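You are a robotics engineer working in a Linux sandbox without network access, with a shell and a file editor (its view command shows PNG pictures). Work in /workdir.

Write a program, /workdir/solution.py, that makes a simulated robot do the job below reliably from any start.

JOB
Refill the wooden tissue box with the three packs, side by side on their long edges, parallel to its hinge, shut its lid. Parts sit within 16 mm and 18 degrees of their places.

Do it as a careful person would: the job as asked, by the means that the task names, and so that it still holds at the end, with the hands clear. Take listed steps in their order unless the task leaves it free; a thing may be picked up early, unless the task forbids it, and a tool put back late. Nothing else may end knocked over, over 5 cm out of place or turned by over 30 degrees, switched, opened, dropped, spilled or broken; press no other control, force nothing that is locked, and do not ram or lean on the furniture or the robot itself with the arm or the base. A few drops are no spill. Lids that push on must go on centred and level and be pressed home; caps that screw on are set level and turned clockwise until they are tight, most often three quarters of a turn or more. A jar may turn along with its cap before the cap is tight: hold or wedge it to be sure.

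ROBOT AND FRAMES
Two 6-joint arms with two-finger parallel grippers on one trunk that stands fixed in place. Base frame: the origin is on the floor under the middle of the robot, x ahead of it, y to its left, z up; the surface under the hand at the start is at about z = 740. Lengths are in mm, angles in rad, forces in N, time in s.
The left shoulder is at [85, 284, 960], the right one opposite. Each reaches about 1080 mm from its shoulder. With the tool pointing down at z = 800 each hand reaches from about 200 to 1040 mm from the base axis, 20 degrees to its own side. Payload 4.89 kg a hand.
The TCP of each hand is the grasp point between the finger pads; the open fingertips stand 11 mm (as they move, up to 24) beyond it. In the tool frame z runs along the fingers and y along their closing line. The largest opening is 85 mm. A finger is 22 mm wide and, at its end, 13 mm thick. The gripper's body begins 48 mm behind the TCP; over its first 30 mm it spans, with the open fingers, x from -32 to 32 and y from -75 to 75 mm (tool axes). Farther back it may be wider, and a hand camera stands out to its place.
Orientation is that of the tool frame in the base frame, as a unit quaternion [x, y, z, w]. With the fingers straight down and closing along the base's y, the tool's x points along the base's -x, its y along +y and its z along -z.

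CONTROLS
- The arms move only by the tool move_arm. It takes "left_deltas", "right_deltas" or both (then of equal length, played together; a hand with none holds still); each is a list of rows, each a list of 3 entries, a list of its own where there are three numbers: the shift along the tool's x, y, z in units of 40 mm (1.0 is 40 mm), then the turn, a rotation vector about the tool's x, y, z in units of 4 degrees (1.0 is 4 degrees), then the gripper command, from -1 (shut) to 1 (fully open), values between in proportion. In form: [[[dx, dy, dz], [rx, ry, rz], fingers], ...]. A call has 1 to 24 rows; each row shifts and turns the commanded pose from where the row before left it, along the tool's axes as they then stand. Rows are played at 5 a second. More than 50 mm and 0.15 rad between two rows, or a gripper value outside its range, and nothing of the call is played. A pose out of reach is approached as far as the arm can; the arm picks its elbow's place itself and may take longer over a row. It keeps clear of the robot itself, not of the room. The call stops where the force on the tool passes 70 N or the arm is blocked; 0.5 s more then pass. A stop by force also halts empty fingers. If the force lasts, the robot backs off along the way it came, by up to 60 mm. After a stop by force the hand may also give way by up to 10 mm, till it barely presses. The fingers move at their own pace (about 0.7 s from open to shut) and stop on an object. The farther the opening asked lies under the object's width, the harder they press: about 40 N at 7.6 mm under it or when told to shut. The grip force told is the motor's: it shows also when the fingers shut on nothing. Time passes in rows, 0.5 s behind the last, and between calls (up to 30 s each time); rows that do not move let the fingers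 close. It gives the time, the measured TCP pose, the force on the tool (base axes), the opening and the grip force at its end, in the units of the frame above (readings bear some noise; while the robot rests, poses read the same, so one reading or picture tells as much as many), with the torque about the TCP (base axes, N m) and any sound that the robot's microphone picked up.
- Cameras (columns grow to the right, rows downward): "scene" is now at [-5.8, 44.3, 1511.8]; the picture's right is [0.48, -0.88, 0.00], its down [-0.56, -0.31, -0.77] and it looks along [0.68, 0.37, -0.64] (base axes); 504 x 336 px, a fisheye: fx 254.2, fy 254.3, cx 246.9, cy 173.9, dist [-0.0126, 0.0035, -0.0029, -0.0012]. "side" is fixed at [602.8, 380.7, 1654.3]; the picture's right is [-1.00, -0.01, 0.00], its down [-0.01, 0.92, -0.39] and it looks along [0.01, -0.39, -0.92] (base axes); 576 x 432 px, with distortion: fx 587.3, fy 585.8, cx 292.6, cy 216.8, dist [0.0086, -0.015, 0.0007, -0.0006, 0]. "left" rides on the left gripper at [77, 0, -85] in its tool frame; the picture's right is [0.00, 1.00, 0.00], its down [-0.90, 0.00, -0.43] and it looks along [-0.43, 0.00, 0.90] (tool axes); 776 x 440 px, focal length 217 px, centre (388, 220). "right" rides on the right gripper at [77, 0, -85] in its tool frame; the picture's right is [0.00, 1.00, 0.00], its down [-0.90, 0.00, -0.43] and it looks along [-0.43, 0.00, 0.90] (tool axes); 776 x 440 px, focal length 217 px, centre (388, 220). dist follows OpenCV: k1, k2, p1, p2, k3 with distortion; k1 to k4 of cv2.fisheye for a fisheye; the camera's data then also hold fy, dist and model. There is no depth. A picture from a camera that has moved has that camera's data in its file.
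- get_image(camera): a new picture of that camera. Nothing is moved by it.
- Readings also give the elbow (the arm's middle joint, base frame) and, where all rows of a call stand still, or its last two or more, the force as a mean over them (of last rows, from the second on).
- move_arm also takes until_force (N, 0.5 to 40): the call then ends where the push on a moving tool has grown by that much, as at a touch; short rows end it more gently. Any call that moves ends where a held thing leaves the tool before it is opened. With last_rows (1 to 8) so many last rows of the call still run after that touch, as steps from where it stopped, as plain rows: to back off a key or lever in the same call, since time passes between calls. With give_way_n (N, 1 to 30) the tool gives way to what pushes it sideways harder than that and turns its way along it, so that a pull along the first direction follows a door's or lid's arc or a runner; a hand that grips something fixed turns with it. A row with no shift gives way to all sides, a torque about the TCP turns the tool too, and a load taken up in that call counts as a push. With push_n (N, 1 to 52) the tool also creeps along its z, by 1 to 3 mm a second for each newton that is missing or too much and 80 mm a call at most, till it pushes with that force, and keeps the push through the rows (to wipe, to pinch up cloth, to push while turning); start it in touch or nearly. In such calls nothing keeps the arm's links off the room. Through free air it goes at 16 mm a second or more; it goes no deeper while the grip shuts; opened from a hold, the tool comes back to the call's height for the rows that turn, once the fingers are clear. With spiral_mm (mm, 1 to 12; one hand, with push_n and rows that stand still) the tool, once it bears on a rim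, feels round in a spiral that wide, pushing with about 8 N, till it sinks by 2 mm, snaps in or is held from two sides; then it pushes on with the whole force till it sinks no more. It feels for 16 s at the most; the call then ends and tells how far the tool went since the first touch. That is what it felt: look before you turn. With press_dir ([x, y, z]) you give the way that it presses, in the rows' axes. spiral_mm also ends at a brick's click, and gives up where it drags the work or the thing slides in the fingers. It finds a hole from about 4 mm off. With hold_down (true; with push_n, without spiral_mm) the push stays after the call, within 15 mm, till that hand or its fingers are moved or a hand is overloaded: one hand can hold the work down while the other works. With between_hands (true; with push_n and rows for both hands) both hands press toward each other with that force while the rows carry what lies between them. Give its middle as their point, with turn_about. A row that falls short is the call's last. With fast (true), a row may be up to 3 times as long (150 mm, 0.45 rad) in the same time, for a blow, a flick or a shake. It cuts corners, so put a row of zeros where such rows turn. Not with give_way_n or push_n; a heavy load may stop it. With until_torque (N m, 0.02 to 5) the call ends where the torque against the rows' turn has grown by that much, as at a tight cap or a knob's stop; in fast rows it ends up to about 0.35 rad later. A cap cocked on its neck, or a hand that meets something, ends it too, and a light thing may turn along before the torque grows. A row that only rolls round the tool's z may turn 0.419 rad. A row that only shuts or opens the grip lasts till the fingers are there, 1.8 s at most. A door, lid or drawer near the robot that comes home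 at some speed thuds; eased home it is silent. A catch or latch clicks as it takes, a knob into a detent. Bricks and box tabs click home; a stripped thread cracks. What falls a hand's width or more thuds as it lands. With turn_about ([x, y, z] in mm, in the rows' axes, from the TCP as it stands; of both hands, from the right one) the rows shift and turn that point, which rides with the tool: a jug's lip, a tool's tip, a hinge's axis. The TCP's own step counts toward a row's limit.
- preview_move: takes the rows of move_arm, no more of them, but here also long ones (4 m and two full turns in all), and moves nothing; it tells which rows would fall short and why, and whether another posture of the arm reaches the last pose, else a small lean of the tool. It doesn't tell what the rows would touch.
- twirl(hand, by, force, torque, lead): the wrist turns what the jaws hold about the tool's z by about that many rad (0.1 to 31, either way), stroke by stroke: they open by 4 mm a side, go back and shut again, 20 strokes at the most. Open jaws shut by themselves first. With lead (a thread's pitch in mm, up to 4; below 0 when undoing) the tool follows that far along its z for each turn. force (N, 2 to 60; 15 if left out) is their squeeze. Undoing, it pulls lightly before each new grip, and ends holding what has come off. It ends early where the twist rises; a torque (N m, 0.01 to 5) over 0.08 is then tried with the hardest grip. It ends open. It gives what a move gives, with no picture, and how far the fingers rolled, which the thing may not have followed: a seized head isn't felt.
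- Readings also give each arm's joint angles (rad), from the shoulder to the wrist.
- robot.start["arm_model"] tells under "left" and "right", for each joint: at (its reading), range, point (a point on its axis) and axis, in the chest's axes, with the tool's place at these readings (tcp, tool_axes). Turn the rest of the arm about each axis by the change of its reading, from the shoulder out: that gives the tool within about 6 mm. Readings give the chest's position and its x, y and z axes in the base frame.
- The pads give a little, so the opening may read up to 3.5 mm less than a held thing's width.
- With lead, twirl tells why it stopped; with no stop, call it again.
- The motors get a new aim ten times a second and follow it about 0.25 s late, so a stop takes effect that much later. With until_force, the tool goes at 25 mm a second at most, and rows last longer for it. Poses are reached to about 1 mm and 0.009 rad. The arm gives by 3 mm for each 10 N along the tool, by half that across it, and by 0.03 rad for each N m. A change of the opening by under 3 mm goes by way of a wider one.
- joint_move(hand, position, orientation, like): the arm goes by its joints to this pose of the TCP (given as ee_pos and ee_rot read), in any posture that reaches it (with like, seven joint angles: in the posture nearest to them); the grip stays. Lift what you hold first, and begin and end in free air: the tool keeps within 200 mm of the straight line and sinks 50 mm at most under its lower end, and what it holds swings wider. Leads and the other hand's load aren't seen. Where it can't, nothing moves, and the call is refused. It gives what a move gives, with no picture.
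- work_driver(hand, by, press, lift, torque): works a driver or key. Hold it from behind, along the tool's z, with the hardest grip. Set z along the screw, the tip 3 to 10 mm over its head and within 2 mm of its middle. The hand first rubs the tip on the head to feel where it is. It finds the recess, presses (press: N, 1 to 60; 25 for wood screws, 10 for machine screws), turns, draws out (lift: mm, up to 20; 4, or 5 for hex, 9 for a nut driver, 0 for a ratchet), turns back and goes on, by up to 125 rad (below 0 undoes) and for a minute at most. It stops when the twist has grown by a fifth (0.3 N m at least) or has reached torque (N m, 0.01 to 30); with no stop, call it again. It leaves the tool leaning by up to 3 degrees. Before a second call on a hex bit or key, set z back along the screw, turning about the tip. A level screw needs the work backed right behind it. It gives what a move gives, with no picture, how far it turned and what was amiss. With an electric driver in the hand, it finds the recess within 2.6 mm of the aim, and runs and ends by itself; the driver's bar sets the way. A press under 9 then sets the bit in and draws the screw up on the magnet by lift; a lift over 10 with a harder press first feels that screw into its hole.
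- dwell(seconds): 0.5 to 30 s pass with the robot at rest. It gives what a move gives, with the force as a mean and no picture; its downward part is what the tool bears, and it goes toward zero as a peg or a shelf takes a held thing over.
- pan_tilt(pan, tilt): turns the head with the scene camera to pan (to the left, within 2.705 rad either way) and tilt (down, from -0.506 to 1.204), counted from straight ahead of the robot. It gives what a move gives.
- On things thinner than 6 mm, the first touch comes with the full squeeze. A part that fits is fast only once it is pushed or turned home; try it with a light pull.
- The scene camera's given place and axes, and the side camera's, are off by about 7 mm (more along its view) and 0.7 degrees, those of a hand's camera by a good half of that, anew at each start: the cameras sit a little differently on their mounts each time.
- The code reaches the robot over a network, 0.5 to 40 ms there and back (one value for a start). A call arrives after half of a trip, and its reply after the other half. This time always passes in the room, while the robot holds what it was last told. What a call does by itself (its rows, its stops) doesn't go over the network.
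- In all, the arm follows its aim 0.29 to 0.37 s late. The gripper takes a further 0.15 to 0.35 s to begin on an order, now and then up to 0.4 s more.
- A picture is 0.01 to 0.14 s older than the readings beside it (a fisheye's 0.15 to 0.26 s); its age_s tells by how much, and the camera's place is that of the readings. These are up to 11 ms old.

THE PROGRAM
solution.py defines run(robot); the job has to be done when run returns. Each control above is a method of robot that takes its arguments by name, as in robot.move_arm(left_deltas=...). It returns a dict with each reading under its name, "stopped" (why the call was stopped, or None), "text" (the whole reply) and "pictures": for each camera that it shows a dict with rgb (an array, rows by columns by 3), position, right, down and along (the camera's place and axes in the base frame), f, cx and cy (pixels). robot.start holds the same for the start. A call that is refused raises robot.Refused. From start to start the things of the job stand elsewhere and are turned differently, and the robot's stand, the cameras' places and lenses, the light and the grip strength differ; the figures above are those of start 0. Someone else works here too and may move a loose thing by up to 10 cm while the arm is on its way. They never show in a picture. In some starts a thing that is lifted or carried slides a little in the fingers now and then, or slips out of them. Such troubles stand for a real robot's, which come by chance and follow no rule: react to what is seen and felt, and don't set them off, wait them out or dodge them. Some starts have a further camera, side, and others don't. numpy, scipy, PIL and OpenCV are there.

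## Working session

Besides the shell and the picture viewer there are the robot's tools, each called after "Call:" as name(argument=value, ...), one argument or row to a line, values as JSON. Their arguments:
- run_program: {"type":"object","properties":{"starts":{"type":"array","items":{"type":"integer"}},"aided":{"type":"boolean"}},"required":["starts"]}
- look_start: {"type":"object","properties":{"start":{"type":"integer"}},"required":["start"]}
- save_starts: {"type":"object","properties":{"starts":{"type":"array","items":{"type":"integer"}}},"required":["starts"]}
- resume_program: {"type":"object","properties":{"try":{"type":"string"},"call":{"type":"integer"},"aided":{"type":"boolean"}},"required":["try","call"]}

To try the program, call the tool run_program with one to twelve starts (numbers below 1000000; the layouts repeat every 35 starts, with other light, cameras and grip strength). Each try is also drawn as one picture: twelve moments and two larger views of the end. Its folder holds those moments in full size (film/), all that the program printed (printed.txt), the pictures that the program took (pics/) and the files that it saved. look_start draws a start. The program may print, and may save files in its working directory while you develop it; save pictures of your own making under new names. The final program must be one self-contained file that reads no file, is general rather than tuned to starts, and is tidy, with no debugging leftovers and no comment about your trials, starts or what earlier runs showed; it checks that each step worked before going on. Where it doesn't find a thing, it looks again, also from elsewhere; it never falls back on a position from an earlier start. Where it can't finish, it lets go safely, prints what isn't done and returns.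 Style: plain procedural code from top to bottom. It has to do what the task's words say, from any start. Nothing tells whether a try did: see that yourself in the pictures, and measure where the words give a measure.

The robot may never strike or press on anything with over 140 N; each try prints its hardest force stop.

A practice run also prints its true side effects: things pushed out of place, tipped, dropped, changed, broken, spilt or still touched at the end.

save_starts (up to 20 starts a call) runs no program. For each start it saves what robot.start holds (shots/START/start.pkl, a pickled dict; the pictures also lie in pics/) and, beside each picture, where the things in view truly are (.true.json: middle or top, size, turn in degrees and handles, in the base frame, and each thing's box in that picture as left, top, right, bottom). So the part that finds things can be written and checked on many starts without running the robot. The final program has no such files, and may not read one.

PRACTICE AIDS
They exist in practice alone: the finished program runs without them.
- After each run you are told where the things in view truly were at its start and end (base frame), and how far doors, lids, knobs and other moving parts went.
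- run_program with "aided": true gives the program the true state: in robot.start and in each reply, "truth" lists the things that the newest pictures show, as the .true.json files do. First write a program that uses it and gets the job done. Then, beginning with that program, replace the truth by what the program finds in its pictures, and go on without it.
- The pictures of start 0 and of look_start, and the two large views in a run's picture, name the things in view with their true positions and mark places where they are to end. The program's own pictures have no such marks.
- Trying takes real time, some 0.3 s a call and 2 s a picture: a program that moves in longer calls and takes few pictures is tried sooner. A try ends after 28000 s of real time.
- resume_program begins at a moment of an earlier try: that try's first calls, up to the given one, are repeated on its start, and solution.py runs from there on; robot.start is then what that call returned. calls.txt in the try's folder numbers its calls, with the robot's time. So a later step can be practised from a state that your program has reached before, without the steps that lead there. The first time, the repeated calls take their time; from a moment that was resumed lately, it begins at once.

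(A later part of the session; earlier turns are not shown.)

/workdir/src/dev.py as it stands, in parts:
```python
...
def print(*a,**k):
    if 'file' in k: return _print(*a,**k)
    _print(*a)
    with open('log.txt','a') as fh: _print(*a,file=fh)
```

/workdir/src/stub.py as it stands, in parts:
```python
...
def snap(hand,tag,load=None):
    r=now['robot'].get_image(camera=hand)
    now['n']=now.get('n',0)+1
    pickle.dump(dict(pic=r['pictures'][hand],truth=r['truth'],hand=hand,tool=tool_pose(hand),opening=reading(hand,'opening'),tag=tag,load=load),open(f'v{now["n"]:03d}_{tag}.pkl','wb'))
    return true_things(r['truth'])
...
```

View /workdir/pics/m.png

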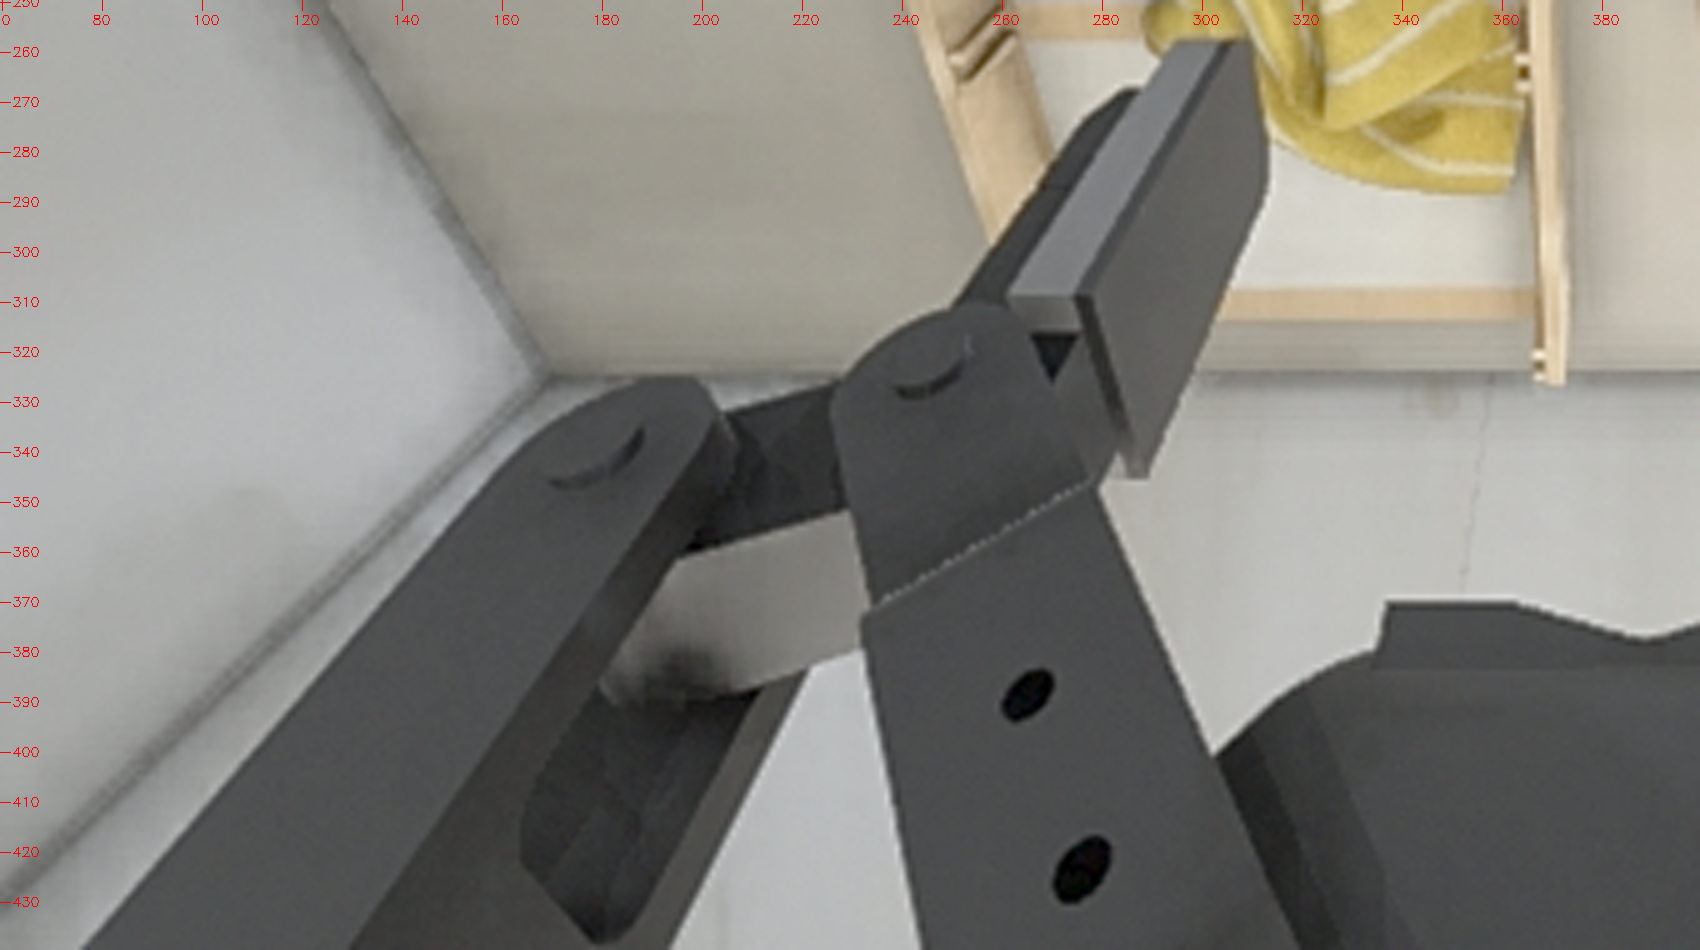

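View /workdir/pics/m2.png

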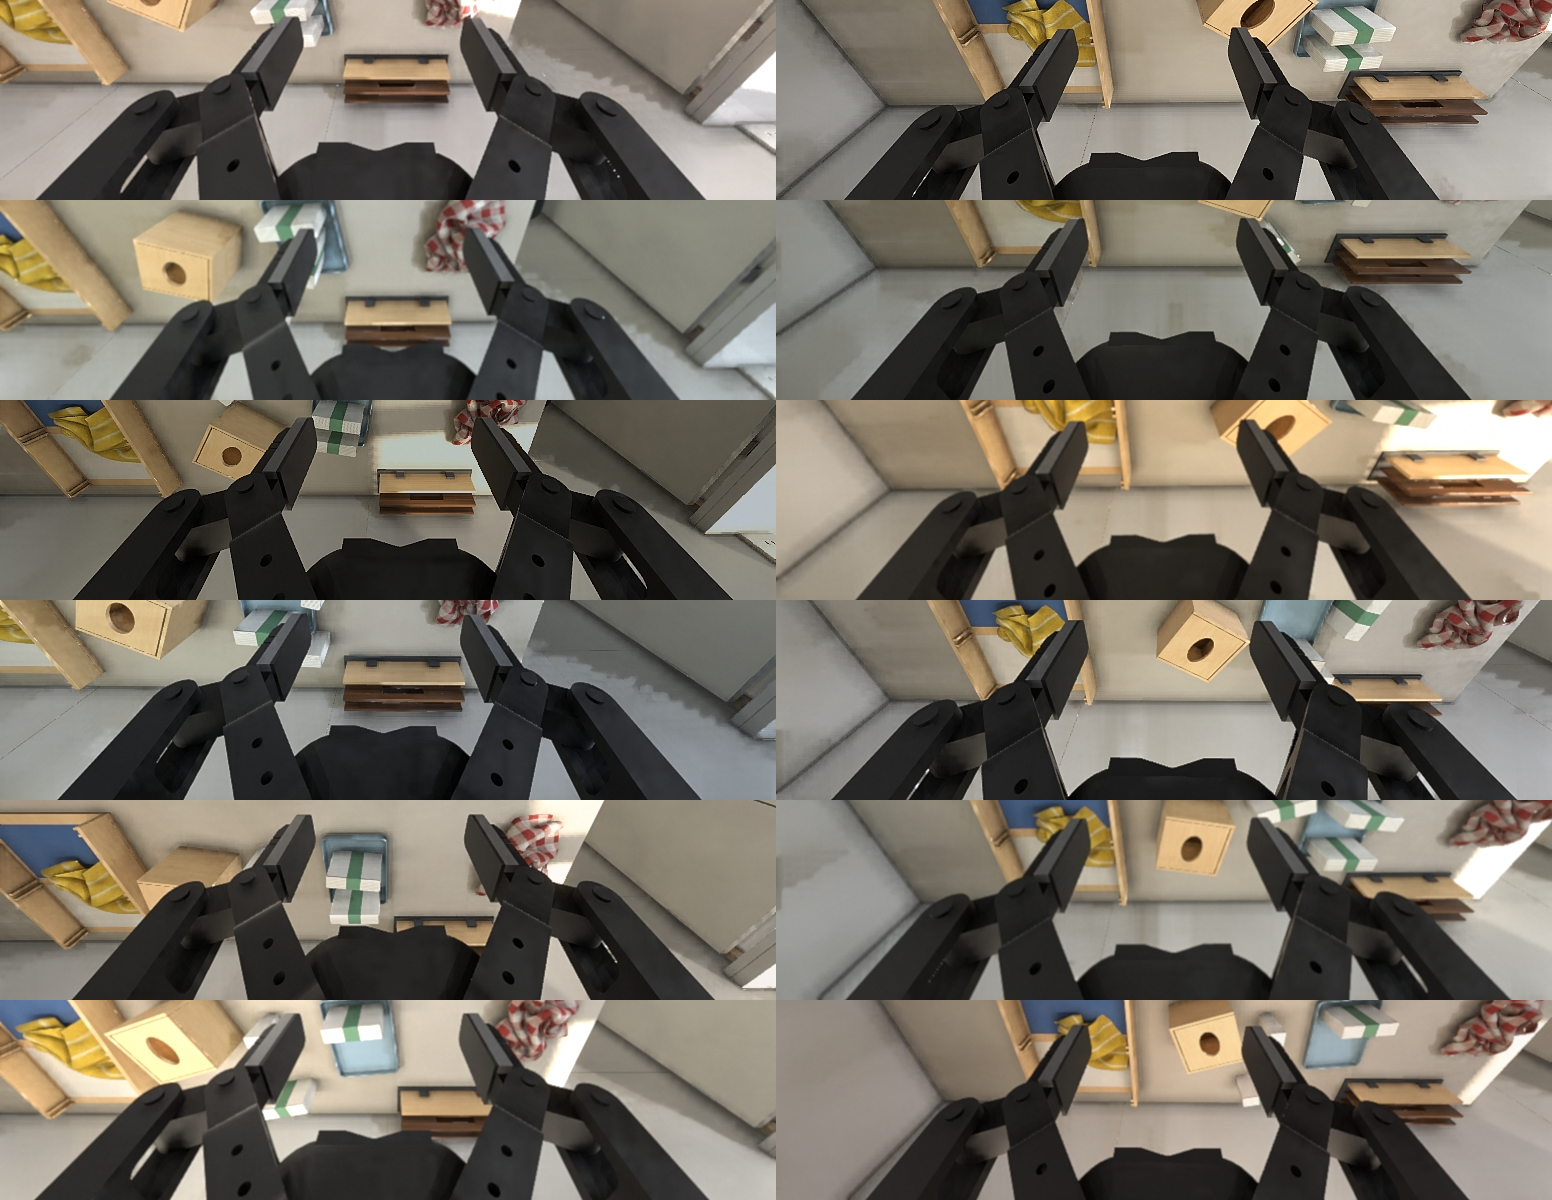

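```bash
cd /workdir; cat > calfit.py <<'E'
import numpy as np,cv2,pickle
from scipy.spatial.transform import Rotation as Rot
from scipy.optimize import least_squares
from scipy.sparse import lil_matrix
np.set_printoptions(suppress=True,linewidth=200)
C0=np.array([77,0,-85.]);R0=np.array([[0,1,0],[-.9034,0,-.4288],[-.4288,0,.9034]])
f,cx,cy=217.2,387.5,219.5
def proj(X,c):
    q=(X-C0-c[:3])@(Rot.from_rotvec(np.radians(c[3:])).as_matrix()@R0).T
    return q[...,:2]/q[...,2:]*f+[cx,cy]
G=[]
for k in range(35):
    d=pickle.load(open(f'shots/{k}/start.pkl','rb'))
    for h in('left','right'):
        G.append(cv2.GaussianBlur(np.log(d['pictures'][h]['rgb'].astype(np.float32).mean(2)+30),(0,0),.7))
ref=15
Z=lambda X,Y:(60+X/5-.4,250+Y/5-.4)
# reference camera from the pad corners
P=np.array([[11,-42.5,11],[-11,-42.5,11],[-11,-42.5,-26.5],[11,-42.5,-26.5],[11,-48.75,11],[11,-48.75,-26.5]])
q=np.array([Z(1253,41),Z(1272,178),Z(1147,477),Z(1090,295),Z(1180,41),Z(1008,295)])
s=least_squares(lambda c:np.r_[(proj(P,c)-q).ravel(),c[:3]/4,c[3:]/.4],np.zeros(6));print(s.x.round(2),s.fun.round(1))
cr=s.x
def back(px,x):
    d=np.array([(px[0]-cx)/f,(px[1]-cy)/f,1])@(Rot.from_rotvec(np.radians(cr[3:])).as_matrix()@R0);o=C0+cr[:3]
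    return o+d*(x-o[0])/d[0]
# dark side lies to the right when walking first->second (image coords), left finger
seg=[((130,893),(490,475),13.5),((800,684),(690,905),-13.5),((915,920),(868,670),19.5),((1262,200),(1155,455),-11),((1256,60),(1268,155),(8,-8)),
     ((1192,41),(1245,41),11),((965,288),(1090,122),7.5),((1395,602),(1510,602),13),((1530,607),(1625,634),13),((735,408),(825,383),7),((1235,735),(1290,690),30),((1305,680),(1360,654),30)]
S=np.array([[back(Z(*a),x if np.isscalar(x) else x[0]),back(Z(*b),x if np.isscalar(x) else x[1])] for a,b,x in seg]);print(S.round(1).reshape(-1,6))
T=np.linspace(.05,.95,6)
def pts(S):
    F=np.concatenate([S,S[:,::-1]*[1,-1,1]])
    return F[:,:1]+T[None,:,None]*(F[:,1:]-F[:,:1]),F
def samp(g,p): return cv2.remap(g,p.reshape(-1,p.shape[-2],2).astype(np.float32),None,cv2.INTER_LINEAR,borderMode=cv2.BORDER_REPLICATE).reshape(p.shape[:-1])
def normals(F,c):
    e=proj(F,c);t=e[:,1]-e[:,0];t/=np.linalg.norm(t,axis=1)[:,None];return np.stack([t[:,1],-t[:,0]],1)
def coarse(g,S):
    X,F=pts(S);n=np.repeat(normals(F,np.zeros(6)),len(T),0);X=X.reshape(-1,3)
    H=np.stack(np.meshgrid(*[np.arange(-14,14.1,1.4)]*3),-1).reshape(-1,3)
    q=(X[None]-C0-H[:,None])@R0.T;p=q[...,:2]/q[...,2:]*f+[cx,cy];b=cv2.GaussianBlur(g,(0,0),2)
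    return np.r_[H[np.clip(samp(b,p+3*n)-samp(b,p-3*n),-.3,.6).mean(1).argmax()],0,0,0]
def measure(g,S,c,r):
    X,F=pts(S);n=normals(F,c)[:,None];p=proj(X,c);o=np.arange(-r,r+.01,.25)
    L=p[:,:,None]+o[None,None,:,None]*n[:,:,None];e=np.exp(g)
    d=samp(e,L+.8*n[:,:,None])-samp(e,L-.8*n[:,:,None]);k=d.argmax(-1)
    ok=(d.max(-1)>8)&(k>0)&(k<len(o)-1)&(p[...,1]<436)
    return p+o[k][...,None]*n,ok
def resid(S,c,m):
    F=pts(S)[1];e=proj(F,c);n=normals(F,c);return (((m[0]-e[:,:1])*n[:,None]).sum(-1)*m[1]).ravel()
C=np.array([coarse(g,S) for g in G]);S0=S.copy()
for it,r in enumerate((6,3,2,2)):
    M=[measure(g,S,c,r) for g,c in zip(G,C)]
    def fun(x):
        S=x[:S0.size].reshape(S0.shape);C=x[S0.size:].reshape(-1,6)
        pin=[(S[3,:,0]+11)*3,(S[3,:,1]+42.55)*10,(S[4,:,1]+42.55)*10,(S[4,:,2]-11)*3,(S[5,:,2]-11)*3,(S[5,:,0]-11)*3]
        return np.concatenate([np.r_[resid(S,c,m)/.5,c[:3]/4,c[3:]/.4] for c,m in zip(C,M)]+[(S-S0).ravel()/4]+pin)
    x0=np.r_[S.ravel(),C.ravel()];nr=len(fun(x0));per=2*len(S)*len(T)+6
    J=lil_matrix((nr,len(x0)));J[:,:S0.size]=1
    for i in range(70): J[i*per:(i+1)*per,S0.size+6*i:S0.size+6*i+6]=1
    s=least_squares(fun,x0,jac_sparsity=J,loss='soft_l1',max_nfev=15,x_scale='jac',tr_options=dict(atol=1e-10,btol=1e-10))
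    S=s.x[:S0.size].reshape(S0.shape);C=s.x[S0.size:].reshape(-1,6)
    R=np.array([resid(S,c,m) for c,m in zip(C,M)]).reshape(70,2,len(S),-1);ok=np.array([m[1] for m in M]).reshape(R.shape)
    print(it,s.cost,'rms',np.sqrt((R**2).sum((0,1,3))/ok.sum((0,1,3))).round(2),'ok',ok.mean((0,1,3)).round(2))
print(S.round(2).reshape(-1,6));print(C.mean(0).round(2),C.std(0).round(2),np.abs(C).max(0).round(1))
pickle.dump((S,C),open('cal.pkl','wb'))
E
time python3 calfit.py
```

```text
[ 4.76  2.54 -6.   -0.21  0.13 -0.07] [-2.  -1.6 -0.1  1.2 -0.8 -0.1  0.   0.8  1.5 -1.6  1.1  0.8  1.2  0.6 -1.5 -0.5  0.3 -0.2]
[[ 13.5 -71.1 -64.9  13.5 -74.2 -43.4]
 [-13.5 -63.5 -41.9 -13.5 -61.6 -55.2]
 [ 19.5 -29.2 -68.1  19.5 -37.6 -58.3]
 [-11.  -42.8   8.3 -11.  -42.3 -24.4]
 [  8.  -41.2  10.   -8.  -43.   12.7]
 [ 11.  -47.7   9.5  11.  -41.7   9.4]
 [  7.5 -56.1 -22.1   7.5 -55.4  -0.1]
 [ 13.  -12.4 -51.1  13.   -5.5 -51.1]
 [ 13.   -4.2 -51.4  13.    1.5 -52.9]
 [  7.  -67.7 -33.4   7.  -62.3 -31.2]
 [ 30.  -14.2 -66.2  30.  -12.4 -64.5]
 [ 30.  -11.9 -64.2  30.   -9.8 -63.1]]
0 4381.78504728604 rms [0.95 0.41 0.49 0.62 1.24 1.45 0.49 0.68 1.06 1.06 1.08 1.5 ] ok [0.78 0.74 0.53 0.98 0.98 0.94 0.99 0.98 0.99 0.99 0.22 0.23]
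1 2560.4560126554206 rms [0.28 0.5  0.3  0.38 1.32 0.59 0.36 0.45 0.85 0.43 0.69 0.91] ok [0.86 0.79 0.56 0.84 0.16 0.89 0.99 0.98 0.97 0.97 0.36 0.37]
2 1561.6283773407472 rms [0.17 0.36 0.2  0.28 0.58 0.45 0.21 0.42 0.65 0.36 0.28 0.51] ok [0.86 0.7  0.57 0.98 0.17 0.9  0.99 0.98 0.97 0.95 0.41 0.06]
3 1525.2314051193953 rms [0.18 0.39 0.21 0.3  0.09 0.41 0.31 0.52 0.6  0.27 0.53 0.45] ok [0.83 0.76 0.57 0.98 0.21 0.86 0.99 0.98 0.91 0.97 0.07 0.22]
[[ 12.6  -70.82 -64.89  12.74 -73.49 -43.26]
 [-10.01 -61.05 -42.1  -12.07 -60.75 -55.24]
 [ 17.77 -29.69 -68.53  17.94 -38.03 -58.72]
 [-10.19 -42.61   7.78 -10.51 -42.6  -24.84]
 [-11.04 -42.55  11.36 -11.04 -42.54  11.35]
 [ 10.18 -45.49   7.64   8.95 -40.3    9.39]
 [  7.93 -55.67 -22.13   7.44 -55.72  -0.14]
 [ 10.85 -12.35 -50.    10.77  -5.47 -50.44]
 [ 10.72  -3.24 -51.33  12.29   1.49 -53.07]
 [  7.73 -66.95 -35.08   7.84 -61.39 -33.13]
 [ 25.39 -10.41 -58.73  29.06  -9.11 -60.35]
 [ 26.68  -0.79 -58.59  29.47   2.04 -60.04]]
[-0.3   0.24 -0.23  0.02 -0.05  0.  ] [3.02 2.46 4.22 0.23 0.24 0.27] [ 8.1  5.6 11.   0.6  0.5  0.6]
real	1m9.980s
user	1m36.192s
sys	0m3.784s
```

```bash
cd /workdir && ls && cat src/core.py
```

```text
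__pycache__
build.sh
cal.pkl
calfit.py
e1.py
exp.sh
last.sh
layouts.py
lg.sh
lib.py
mont.py
pics
runs
shots
solution.py
src
start0
t_reach.py
tab.py
vis.py
"""Open the tissue box, stand the three packs in it along the hinge, and shut it.

Poses are 4x4 matrices in the base frame. A block is a pose whose axes are scaled by its half sizes.
The box frame lies in the middle of the box's top: x along the hinge, y toward the hinge, z up.
"""
import itertools

import cv2
import numpy as np
from scipy.spatial.transform import Rotation

TABLE = 740.0
BOX_HEIGHT = 92.0
BOX_FLOOR = -87.5                       # this and the next two are in the box frame
FRONT_RIM = -6.0
INNER_FRONT = -57.5
STRIP = 41.7                            # wood between the lid's front edge and its hole
LID_OPEN = 104.0
PACK = np.array([53.0, 16.0, 36.5])     # half sizes of a pack on its long edge
GRIP_DEPTH = 16.0
SIDE = {"left": 1, "right": -1}
DOWN = np.diag([-1.0, 1.0, -1.0, 1.0])
HALF_TURN = np.diag([-1.0, -1.0, 1.0, 1.0])
STILL = [0.0, 0.0, 0.0]

now = {}                                # the robot, its last reply and what is known of the scene


# ---------------------------------------------------------------- geometry

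def unit(vector):
    return vector / (np.linalg.norm(vector, axis=-1, keepdims=True) + 1e-12)


def shift(x, y, z):
    pose = np.eye(4)
    pose[:3, 3] = x, y, z
    return pose


def turn(x, y, z):
    """The pose turned by a rotation vector in degrees."""
    pose = np.eye(4)
    pose[:3, :3] = Rotation.from_rotvec(np.radians([x, y, z])).as_matrix()
    return pose


def span(x0, x1, y0, y1, z0, z1):
    half = np.abs([x1 - x0, y1 - y0, z1 - z0]) / 2
    return shift((x0 + x1) / 2, (y0 + y1) / 2, (z0 + z1) / 2) @ np.diag([*half, 1])


def sizes(block):
    return np.linalg.norm(block[:3, :3], axis=0)


def frame_of(block):
    return block / [*sizes(block), 1]


def upright(block):
    """The same block with z as its most upward axis and y as the shorter of the other two."""
    half, axes = sizes(block), frame_of(block)[:3, :3]
    z = int(np.argmax(np.abs(axes[2])))
    y, x = sorted({0, 1, 2} - {z}, key=lambda i: half[i])
    up = axes[:, z] * np.sign(axes[2, z])
    result = block.copy()
    result[:3, :3] = np.column_stack([np.cross(axes[:, y], up), axes[:, y], up]) * half[[x, y, z]]
    return result


def distance(first, second):
    return float(np.linalg.norm(first[:3, 3] - second[:3, 3]))


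def gap(blocks, others):
    """The least clearance between two sets of blocks; negative where they overlap."""
    if not len(blocks) or not len(others):
        return np.inf
    a, b = np.broadcast_arrays(np.array(blocks)[:, None, :3], np.array(others)[None, :, :3])
    edges_a, edges_b = a[..., :3].swapaxes(-1, -2), b[..., :3].swapaxes(-1, -2)
    crossed = np.cross(edges_a[..., None, :], edges_b[..., None, :, :]).reshape(*a.shape[:2], 9, 3)
    axes = unit(np.concatenate([edges_a, edges_b, crossed + 1e-6], axis=2))
    apart = np.abs(axes @ (a - b)[..., 3:])[..., 0]
    return float((apart - np.abs(axes @ a[..., :3]).sum(-1) - np.abs(axes @ b[..., :3]).sum(-1)).max(-1).min())


def hinge(angle):
    return shift(0, 51.6, -3) @ turn(-angle, 0, 0)


def box_blocks(box, angle):
    """Front, back and side walls, floor and lid."""
    return list(box @ np.array([span(-59, 59, -63.5, -57.5, -92, -6), span(-59, 59, 57.5, 63.5, -92, 0),
                                span(-65, -59, -63.5, 63.5, -92, 0), span(59, 65, -63.5, 63.5, -92, 0),
                                span(-59, 59, -57.5, 57.5, -92, BOX_FLOOR),
                                hinge(angle) @ span(-58.2, 58.2, -115.1, 3.4, -3, 3)]))


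def tip(opening):
    """How far the fingertips stand beyond the TCP."""
    return np.sqrt(57.15 ** 2 - (opening / 2 - 6.2) ** 2) - 33.15


def gripper_blocks(tool, opening):
    pad, end = opening / 2, tip(opening)
    parts = [span(-38, 38, -45, 45, -240, -48), span(-55, 95, -40, 40, -240, -75)]
    for s in (1, -1):
        parts += [span(-11, 11, s * pad, s * (pad + 14), end - 14, end),
                  span(-13, 13, s * pad, s * (pad + 20), end - 28, end - 14),
                  span(-15, 15, s * pad, s * (pad + 31), end - 60, end - 28),
                  span(-13.5, 13.5, s * 45, s * 76, -96, -36)]
    return list(tool @ np.array(parts))


# ---------------------------------------------------------------- arms

def reading(hand, name):
    return now["reply"][f"{hand}_{name}"]


def tool_pose(hand):
    pose = shift(*reading(hand, "ee_pos"))
    pose[:3, :3] = Rotation.from_quat(reading(hand, "ee_rot")).as_matrix()
    return pose


def arm_layout(hand, place, pointing):
    """The last arm link's direction, and by how much the arm could stretch further."""
    wrist = place - 242 * pointing - [60, 420 * SIDE[hand], 960]
    heading = np.arctan2(wrist[1], wrist[0]) + SIDE[hand] * np.arcsin(134 / max(134, np.hypot(*wrist[:2])))
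    across = np.array([-np.sin(heading), np.cos(heading), 0])
    link = unit(np.cross(pointing, across))
    return link, 817 - np.linalg.norm(wrist - 100 * link - across * (wrist @ across))


def spare_reach(hand, tool):
    """What is left of the reach, short of the nearly straight arm."""
    return arm_layout(hand, tool[:3, 3], tool[:3, 2])[1] - 8


def wrist_roll(hand, tool):
    link = arm_layout(hand, tool[:3, 3], tool[:3, 2])[0]
    return np.degrees(np.arctan2(link @ tool[:3, 1], -link @ tool[:3, 0]))


def within_reach(hand, tool, pivot=0.0):
    """The pose, leaned away from the arm's base about a point on its axis as far as the reach demands."""
    centre = (tool @ [0, 0, pivot, 1])[:3]
    outward = unit(centre[:2] - [60, 420 * SIDE[hand]])
    for lean in range(46):
        leaned = shift(*centre) @ turn(lean * outward[1], -lean * outward[0], 0) @ shift(*-centre) @ tool
        if spare_reach(hand, leaned) >= 0:
            break
    return leaned


def poses_between(hand, start, goal, step):
    """Poses along the straight way, with the wrist turning inside its range."""
    rolls = wrist_roll(hand, start), wrist_roll(hand, goal)
    swing = np.degrees(np.arccos(np.clip(start[:3, 2] @ goal[:3, 2], -1, 1)))
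    count = int(max(distance(start, goal) / step, (abs(rolls[1] - rolls[0]) + swing) / 6.5)) + 1
    while True:
        poses = [start]
        for part in np.linspace(0, 1, count + 1)[1:]:
            pose = start + part * (goal - start)
            pointing = unit(pose[:3, 2])
            link = arm_layout(hand, pose[:3, 3], pointing)[0]
            pose[:3, :3] = np.column_stack([-link, np.cross(link, pointing), pointing])
            poses.append(pose @ turn(0, 0, rolls[0] + part * (rolls[1] - rolls[0])))
        if all(np.trace(a[:3, :3].T @ b[:3, :3]) > 1 + 2 * np.cos(0.14) for a, b in zip(poses, poses[1:])):
            return poses[1:]
        count += 1


def move(hand, goals, opening, step=40.0, rest=2, **options):
    """Take the tool through the goals. Returns False if the robot stopped on the way."""
    poses = [tool_pose(hand)]
    for goal in goals:
        poses += poses_between(hand, poses[-1], goal, step)
    fingers = float(np.clip(opening / 42.5 - 1, -1, 1))
    rows = []
    for before, after in zip(poses, poses[1:]):
        change = np.linalg.inv(before) @ after
        spin = Rotation.from_matrix(change[:3, :3]).as_rotvec(degrees=True)
        rows.append([(change[:3, 3] / 40).tolist(), (spin / 4).tolist(), fingers])
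    rows += [[STILL, STILL, fingers]] * rest
    for first in range(0, len(rows), 24):
        now["reply"] = now["robot"].move_arm(**{f"{hand}_deltas": rows[first:first + 24]}, **options)
        if now["reply"]["stopped"]:
            return False
    return True


def set_fingers(hand, opening):
    move(hand, [], opening, rest=6)


def obstacles(without=None):
    blocks = [pack for pack in now["packs"] + now["stowed"] if pack is not without]
    return blocks + (box_blocks(now["box"], now["lid"]) if now["box"] is not None else [])


def raised(hand, tool, height):
    return within_reach(hand, shift(0, 0, max(0, height - tool[2, 3])) @ tool)


def travel(hand, goal, opening, load=None):
    """Go up, across at the lowest clear height, and down to the goal. The load is a block in the tool frame."""
    start = tool_pose(hand)
    in_the_way = obstacles() + [span(0, 2000, -1000, 1000, TABLE, TABLE + BOX_HEIGHT)]
    for height in np.arange(max(start[2, 3], goal[2, 3]), 1200, 15):
        way = [raised(hand, start, height), raised(hand, goal, height)]
        swept = [block for pose in [way[0]] + poses_between(hand, *way, 25)
                 for block in gripper_blocks(pose, opening) + ([] if load is None else [pose @ load])]
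        if height > 1045 or gap(swept, in_the_way) > 12:
            break
    return move(hand, way + [goal], opening)
```

```bash
cd /workdir && cat src/job.py
```

```text
# ---------------------------------------------------------------- the lid

def at_lid_edge(angle, lean, opening, depth, inward=0.0):
    """Tool pose in the box frame: the front pad at the lid's front edge, its tip that deep beyond it."""
    corner = hinge(angle) @ [0, -115.1, -3, 1]
    return (shift(*corner[:3]) @ shift(0, inward, 0) @ turn(-lean, 0, 0) @ DOWN
            @ shift(0, opening / 2, depth - tip(opening)))


def lid_tool(hand, *edge):
    """The same pose in the base frame, the hand the way round that suits its wrist."""
    flip = HALF_TURN if abs(wrist_roll(hand, now["box"] @ DOWN)) > 90 else np.eye(4)
    return within_reach(hand, now["box"] @ at_lid_edge(*edge) @ flip, pivot=5)


def in_box(middle, bottom, lean):
    """Pack pose in the box frame, tipped toward the front about its lower front edge."""
    return shift(0, middle - PACK[1], bottom) @ turn(lean, 0, 0) @ shift(0, PACK[1], PACK[2])


def reach_at_box(hand, box, hold):
    """The spare reach over all poses in which a pack goes in; hold is the tool in the pack's frame."""
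    poses = in_box(-34, 8, 0), in_box(-18, 8, 0), in_box(6, BOX_FLOOR, 12), in_box(4, -70, 9)
    return min(spare_reach(hand, box @ pose @ hold) for pose in poses)


def plain_reach(hand):
    return reach_at_box(hand, now["box"], shift(0, 0, PACK[2] - GRIP_DEPTH + tip(32)) @ DOWN)


def go_over_lid(hand):
    """Bring the open fingers over the shut lid and measure the box from there."""
    for _ in range(4):
        before = now["box"]
        travel(hand, lid_tool(hand, 0, 8, 56, -55, -7), 56)
        if not see_box(hand) and not survey():
            return False
        if distance(before, now["box"]) < 12 and before[:3, 0] @ now["box"][:3, 0] > 0.98:
            return True
    return False


def straddle_strip(hand, depth):
    """One finger goes before the lid, the other into its hole."""
    move(hand, [lid_tool(hand, 0, 8, 56, -14, -7)], 56, step=15)
    return move(hand, [lid_tool(hand, 0, 8, 56, depth, -7)], 56, step=5, until_force=4)


def pinch_lightly(hand):
    """Hold the strip so lightly that it swivels between the pads and the box stays down. Returns the opening."""
    opening = STRIP - 1.15
    for _ in range(12):
        set_fingers(hand, opening)
        move(hand, [], opening, rest=4)
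        force = reading(hand, "gripper_force")
        if 1.5 <= force <= 4.3:
            return opening
        opening += np.clip((force - 3) / 9, -0.3, 0.6)
        set_fingers(hand, 50)
    return None


def let_go(hand, opening, lift=60):
    set_fingers(hand, opening)
    move(hand, [raised(hand, tool_pose(hand), tool_pose(hand)[2, 3] + lift)], opening, step=15)


def slide_box(hand, by):
    """Slide the shut box over the table by the strip of its lid."""
    if go_over_lid(hand) and straddle_strip(hand, -1):
        move(hand, [shift(*by) @ tool_pose(hand)], STRIP + 1, step=3)
        now["box"] = shift(*by) @ now["box"]
    let_go(hand, 56)


def on_lid_arc(hand, angle):
    return lid_tool(hand, angle, 8, 41, 14, np.clip((angle - 20) * 0.15, 0, 3))


def raise_lid(hand):
    """Lift the shut lid by its strip, then push it on with the front finger."""
    opening = pinch_lightly(hand) if go_over_lid(hand) and straddle_strip(hand, 14) else None
    if opening is None:
        return let_go(hand, 56)
    for start, end in ((0, 12), (12, 36), (36, 63)):
        way = [on_lid_arc(hand, angle) for angle in range(start + 3, end + 1, 3)]
        while way and not move(hand, way, opening, rest=0):
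            way = way[1 + int(np.argmin([distance(pose, tool_pose(hand)) for pose in way])):]
        now["reply"] = now["robot"].dwell(seconds=1)
        if not -1.45 < reading(hand, "mean force")[2] < 3:
            move(hand, [on_lid_arc(hand, angle) for angle in range(end - 3, -1, -3)], opening)
            return let_go(hand, 56)
    move(hand, [lid_tool(hand, 63, 8, 20, 14, 3)], 20, rest=3)
    move(hand, [lid_tool(hand, a, (102 - a) / 5, 20, 14, 1) for a in range(66, 103, 3)], 20)
    now["lid"] = 100.0
    let_go(hand, 26, 40)


def push_lid_back(hand):
    """Push the standing lid on to its stop."""
    angle = now["lid"]
    travel(hand, lid_tool(hand, angle, 0, 40, -25, -16), 40)
    if move(hand, [lid_tool(hand, angle, 0, 40, 14, -16)], 40, step=6, until_force=3):
        move(hand, [lid_tool(hand, a, 0, 40, 14, -2) for a in np.linspace(angle, LID_OPEN, 6)], 40, step=5)
        move(hand, [lid_tool(hand, LID_OPEN, 0, 40, 14, -10)], 40, step=5)
    let_go(hand, 40, 40)


def inspect_box(hand):
    """Look down into the box. Returns whether it was seen."""
    travel(hand, lid_tool(hand, 0, 0, 60, -130, -25), 60)
    return see_box(hand) or survey()


def open_lid(hand):
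    for _ in range(6):
        if now["lid"] > 99:
            return True
        if now["lid"] < 60:
            raise_lid(hand)
        else:
            push_lid_back(hand)
        inspect_box(hand)
    return now["lid"] > 99


def lower_lid(hand):
    """Draw the lid over by its top edge and let it down against the front finger."""
    angle = now["lid"]
    travel(hand, lid_tool(hand, angle, 0, 26, -25, -10), 26)
    if move(hand, [lid_tool(hand, angle, 0, 26, 16, -10)], 26, step=6, until_force=3):
        move(hand, [lid_tool(hand, a, 0, 22, 17, -10 + (angle - a) / 5) for a in np.linspace(angle, 62, 14)], 22)
        move(hand, [lid_tool(hand, 60, 0, 56, 15, 0)], 56, step=6)
        arc = [(a, np.interp(a, [10, 25, 60], [0, -6, 0]), 56, np.interp(a, [0, 20, 60], [3, 9, 14]),
                np.interp(a, [0, 16, 30], [9, 2, 1])) for a in [*range(56, 20, -4), *np.linspace(20, 0, 13)]]
        move(hand, [lid_tool(hand, *edge) for edge in arc], 56, rest=5)
        move(hand, [now["box"] @ shift(0, -5, 0) @ np.linalg.inv(now["box"]) @ tool_pose(hand)], 56, step=2)
        now["lid"] = 0.0
    let_go(hand, 56)


def shut_lid(hand):
    for _ in range(3):
        if now["lid"] > 60:
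            lower_lid(hand)
        if inspect_box(hand) and now["lid"] < 3:
            return True
    return False


# ---------------------------------------------------------------- the packs

def grasp_on(pack, offset, pitch, roll, depth):
    """Tool pose that grips the pack across its y, from above."""
    half = sizes(pack)
    back = tip(2 * half[1]) - depth + 8 * abs(np.sin(np.radians(pitch)))
    return frame_of(pack) @ shift(offset, 0, half[2]) @ turn(roll, 0, 0) @ turn(0, pitch, 0) @ shift(0, 0, back) @ DOWN


def best_turn(hand, pack_pose, hold):
    """The pack looks alike after a half turn: the hold, of these two, that suits the arm at this pose."""
    def trouble(option):
        tool = pack_pose @ option
        return abs(wrist_roll(hand, tool)) / 10 + 100 * (abs(wrist_roll(hand, tool)) > 160) \
            + 20 * max(0, -reach_at_box(hand, now["box"], option))
    return min((hold, HALF_TURN @ hold), key=trouble)


def plan_grasp(hand, pack, for_box):
    """The cheapest clear grasp as (cost, tool, opening), or None. For the box it must also allow stowing."""
    others = obstacles(without=pack)
    width = 2 * sizes(pack)[1]
    options = sorted((abs(offset) / 8 + abs(pitch) / 4 + abs(roll) / 3, offset, pitch, roll) for offset, pitch, roll
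                     in itertools.product((0, -15, 15, -30, 30), range(-30, 31, 6), range(-24, 25, 6)))
    best = None
    for cost, offset, pitch, roll in options:
        if best and cost >= best[0]:
            break
        tool = grasp_on(pack, offset, pitch, roll, GRIP_DEPTH + abs(roll) / 4)
        if spare_reach(hand, shift(0, 0, 20) @ tool) < 0:
            continue
        if for_box:
            hold = np.linalg.inv(frame_of(pack)) @ grasp_on(pack, offset, pitch, 0, GRIP_DEPTH)
            if abs(pitch) > 18 or abs(roll) > 6 or max(reach_at_box(hand, now["box"], h) for h in (hold, HALF_TURN @ hold)) < -4:
                continue
        for flip, extra in itertools.product((np.eye(4), HALF_TURN), (28, 18, 10)):
            opening = min(85, width + extra)
            wrist = abs(wrist_roll(hand, tool @ flip))
            room = min(gap(gripper_blocks(pose @ flip, opening), others) for pose in (tool, raised(hand, tool, 890)))
            total = cost + wrist / 60 + (28 - extra) / 6 + 4 * max(0, 4 - room)
            if wrist < 160 and room > -6 and (best is None or total < best[0]):
                best = total, tool @ flip, opening
    return best


def holding(hand, width):
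    return abs(reading(hand, "opening") - width) < 5 and reading(hand, "gripper_force") > 8


def pick(hand, pack, for_box):
    """Grip the pack and lift it. Returns it as a block in the tool frame, or None."""
    seen = False
    for _ in range(5):
        plan = plan_grasp(hand, pack, for_box)
        if plan is None:
            return None
        _, tool, opening = plan
        above = within_reach(hand, tool @ shift(0, 0, -65))
        if seen and distance(above, tool_pose(hand)) < 25 and above[:3, 1] @ tool_pose(hand)[:3, 1] > 0.97:
            break
        travel(hand, above, opening)
        pack, seen = see_pack(hand, pack), True
        if pack is None:
            return None
    else:
        return None
    width = 2 * sizes(pack)[1]
    move(hand, [tool @ shift(0, 0, -32)], opening, step=15)
    if move(hand, [tool], opening, step=5, until_force=5):
        set_fingers(hand, width - 7)
        if holding(hand, width):
            now["packs"] = [other for other in now["packs"] if other is not pack]
            load = np.linalg.inv(tool_pose(hand)) @ pack
            move(hand, [raised(hand, tool_pose(hand), tool[2, 3] + 95)], width - 7, step=20)
            return see_load(hand, load) if holding(hand, width) else None
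    let_go(hand, opening)
    return None


def lowest(pack_pose, hold, others):
    """The tool pose with the pack sunk from there until the fingers come near something or it meets the floor."""
    while (pack_pose @ [0, -PACK[1], -PACK[2], 1])[2] > BOX_FLOOR - 2 \
            and gap(gripper_blocks(shift(0, 0, -1) @ pack_pose @ hold, 38), others) > 1.5:
        pack_pose = shift(0, 0, -1) @ pack_pose
    return pack_pose @ hold


def stow(hand, load):
    """Put the held pack in at the front and move it toward the hinge, as far as its turn asks."""
    count = len(now["stowed"])
    free_to = min([(pack @ [0, 0, 0, 1])[1] - np.abs(pack[1, :3]).sum() for pack in now["stowed"]], default=20)
    entry = (INNER_FRONT + free_to) / 2
    for _ in range(5):
        before = now["box"]
        hold = best_turn(hand, now["box"], np.linalg.inv(frame_of(load)))
        travel(hand, within_reach(hand, now["box"] @ in_box(entry, 20, 0) @ hold, 60), 25, load)
        if not holding(hand, 32):
            return False
        load = see_load(hand, load)
        if not see_box(hand, load):
            find_box(hand, load)
        if distance(before, now["box"]) > 12 or before[:3, 0] @ now["box"][:3, 0] < 0.98:
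            continue
        hold = best_turn(hand, now["box"], np.linalg.inv(frame_of(load)))
        others = box_blocks(np.eye(4), now["lid"])[:4] + now["stowed"]
        move(hand, [now["box"] @ in_box(entry, 8, 0) @ hold], 25, step=10)
        inside = lowest(in_box(entry, -30, 0), hold, others) if count else in_box(entry, -30, 0) @ hold
        if move(hand, [now["box"] @ inside], 25, step=5, until_force=4) or distance(
                tool_pose(hand), now["box"] @ inside) < 6:
            break
        move(hand, [raised(hand, tool_pose(hand), now["box"][2, 3] + 100)], 25, step=15)
    else:
        return False
    if count == 0:
        move(hand, [now["box"] @ in_box(6, -62, 12) @ hold], 25, step=8)
        move(hand, [now["box"] @ lowest(in_box(6, -62, 12), hold, others)], 25, step=4, until_force=3)
    elif count == 1:
        pushed = others[:4] + [in_box(20, BOX_FLOOR, 0) @ np.diag([*PACK * [1, 2, 1], 1])]
        way = [lowest(in_box(middle, -40, lean), hold, pushed) for middle, lean in ((-24, 3), (-12, 7), (4, 9))]
        move(hand, [now["box"] @ pose for pose in way], 25, step=4, until_force=6)
    let_go(hand, 42, 70)
    return True


def set_down(hand, load, target):
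    """Stand the held pack on the table at the target pose."""
    hold = np.linalg.inv(frame_of(load))
    tool = min((target @ hold, target @ HALF_TURN @ hold),
               key=lambda t: abs(wrist_roll(hand, t)) / 10 + 50 * (abs(wrist_roll(hand, t)) > 160)
               + max(0, 20 - spare_reach(hand, t)))
    width = 2 * sizes(load)[1]
    travel(hand, within_reach(hand, shift(0, 0, 95) @ tool), width - 7, load)
    move(hand, [shift(0, 0, 25) @ tool], width - 7, step=15)
    move(hand, [shift(0, 0, -8) @ tool], width - 7, step=4, until_force=3)
    now["packs"].append(tool_pose(hand) @ load)
    let_go(hand, min(85, width + 22))


def free_spot():
    spots = [shift(x, y, TABLE + PACK[2]) @ turn(0, 0, yaw) for x in range(700, 820, 20) for y in range(-150, 200, 20) for yaw in (0, 90)]
    block = np.diag([*PACK + [15, 45, 0], 1])
    free = [s for s in spots if gap([s @ block], obstacles() + now.get("tray", [])) > 10]
    return min(free, key=lambda s: np.hypot(s[0, 3] - 720, s[1, 3]))


def use(hand):
    other, = set(SIDE) - {hand}
    if abs(tool_pose(other)[1, 3]) < 480:
        park(other)


def refill(hand):
    for _ in range(12):
        if len(now["stowed"]) == 3:
            return True
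        if now["lid"] <= 99:
            use(hand)
        if not open_lid(hand):
            return False
        if not now["packs"]:
            survey()
        plans = [(plan[0] + 30 * (not for_box) + 2 * (h != hand), i, h, for_box) for i, pack in enumerate(now["packs"])
                 for h in SIDE for for_box in (True, False) if (plan := plan_grasp(h, pack, for_box))]
        if not plans:
            print("no plan")
            return False
        _, i, h, for_box = min(plans)
        print("plan", min(plans))
        use(h)
        load = pick(h, now["packs"][i], for_box)
        if load is not None and for_box and stow(h, load):
            inspect_box(h)
        elif load is not None and holding(h, 32):
            set_down(h, load, free_spot())
        else:
            let_go(h, 60)
            survey()
    return len(now["stowed"]) == 3


def park(hand):
    travel(hand, shift(520, 520 * SIDE[hand], 1030) @ DOWN, 85)


def run(robot):
    now.update(robot=robot, reply=robot.start, box=None, lid=0.0, packs=[], stowed=[], mount={})
    for hand in SIDE:
        calibrate(hand)
    if not survey():
        return print("Not done: the tissue box was not found.")
    hand = max(SIDE, key=lambda h: plain_reach(h) + 30 * (h == "right"))
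    park(*set(SIDE) - {hand})
    pull = np.array([*unit([60, 420 * SIDE[hand]] - now["box"][:2, 3]), 0]) * max(0, -plain_reach(hand))
    if pull.any():
        slide_box(hand, pull)
    refill(hand)
    use(hand)
    shut_lid(hand)
    park(hand)
```

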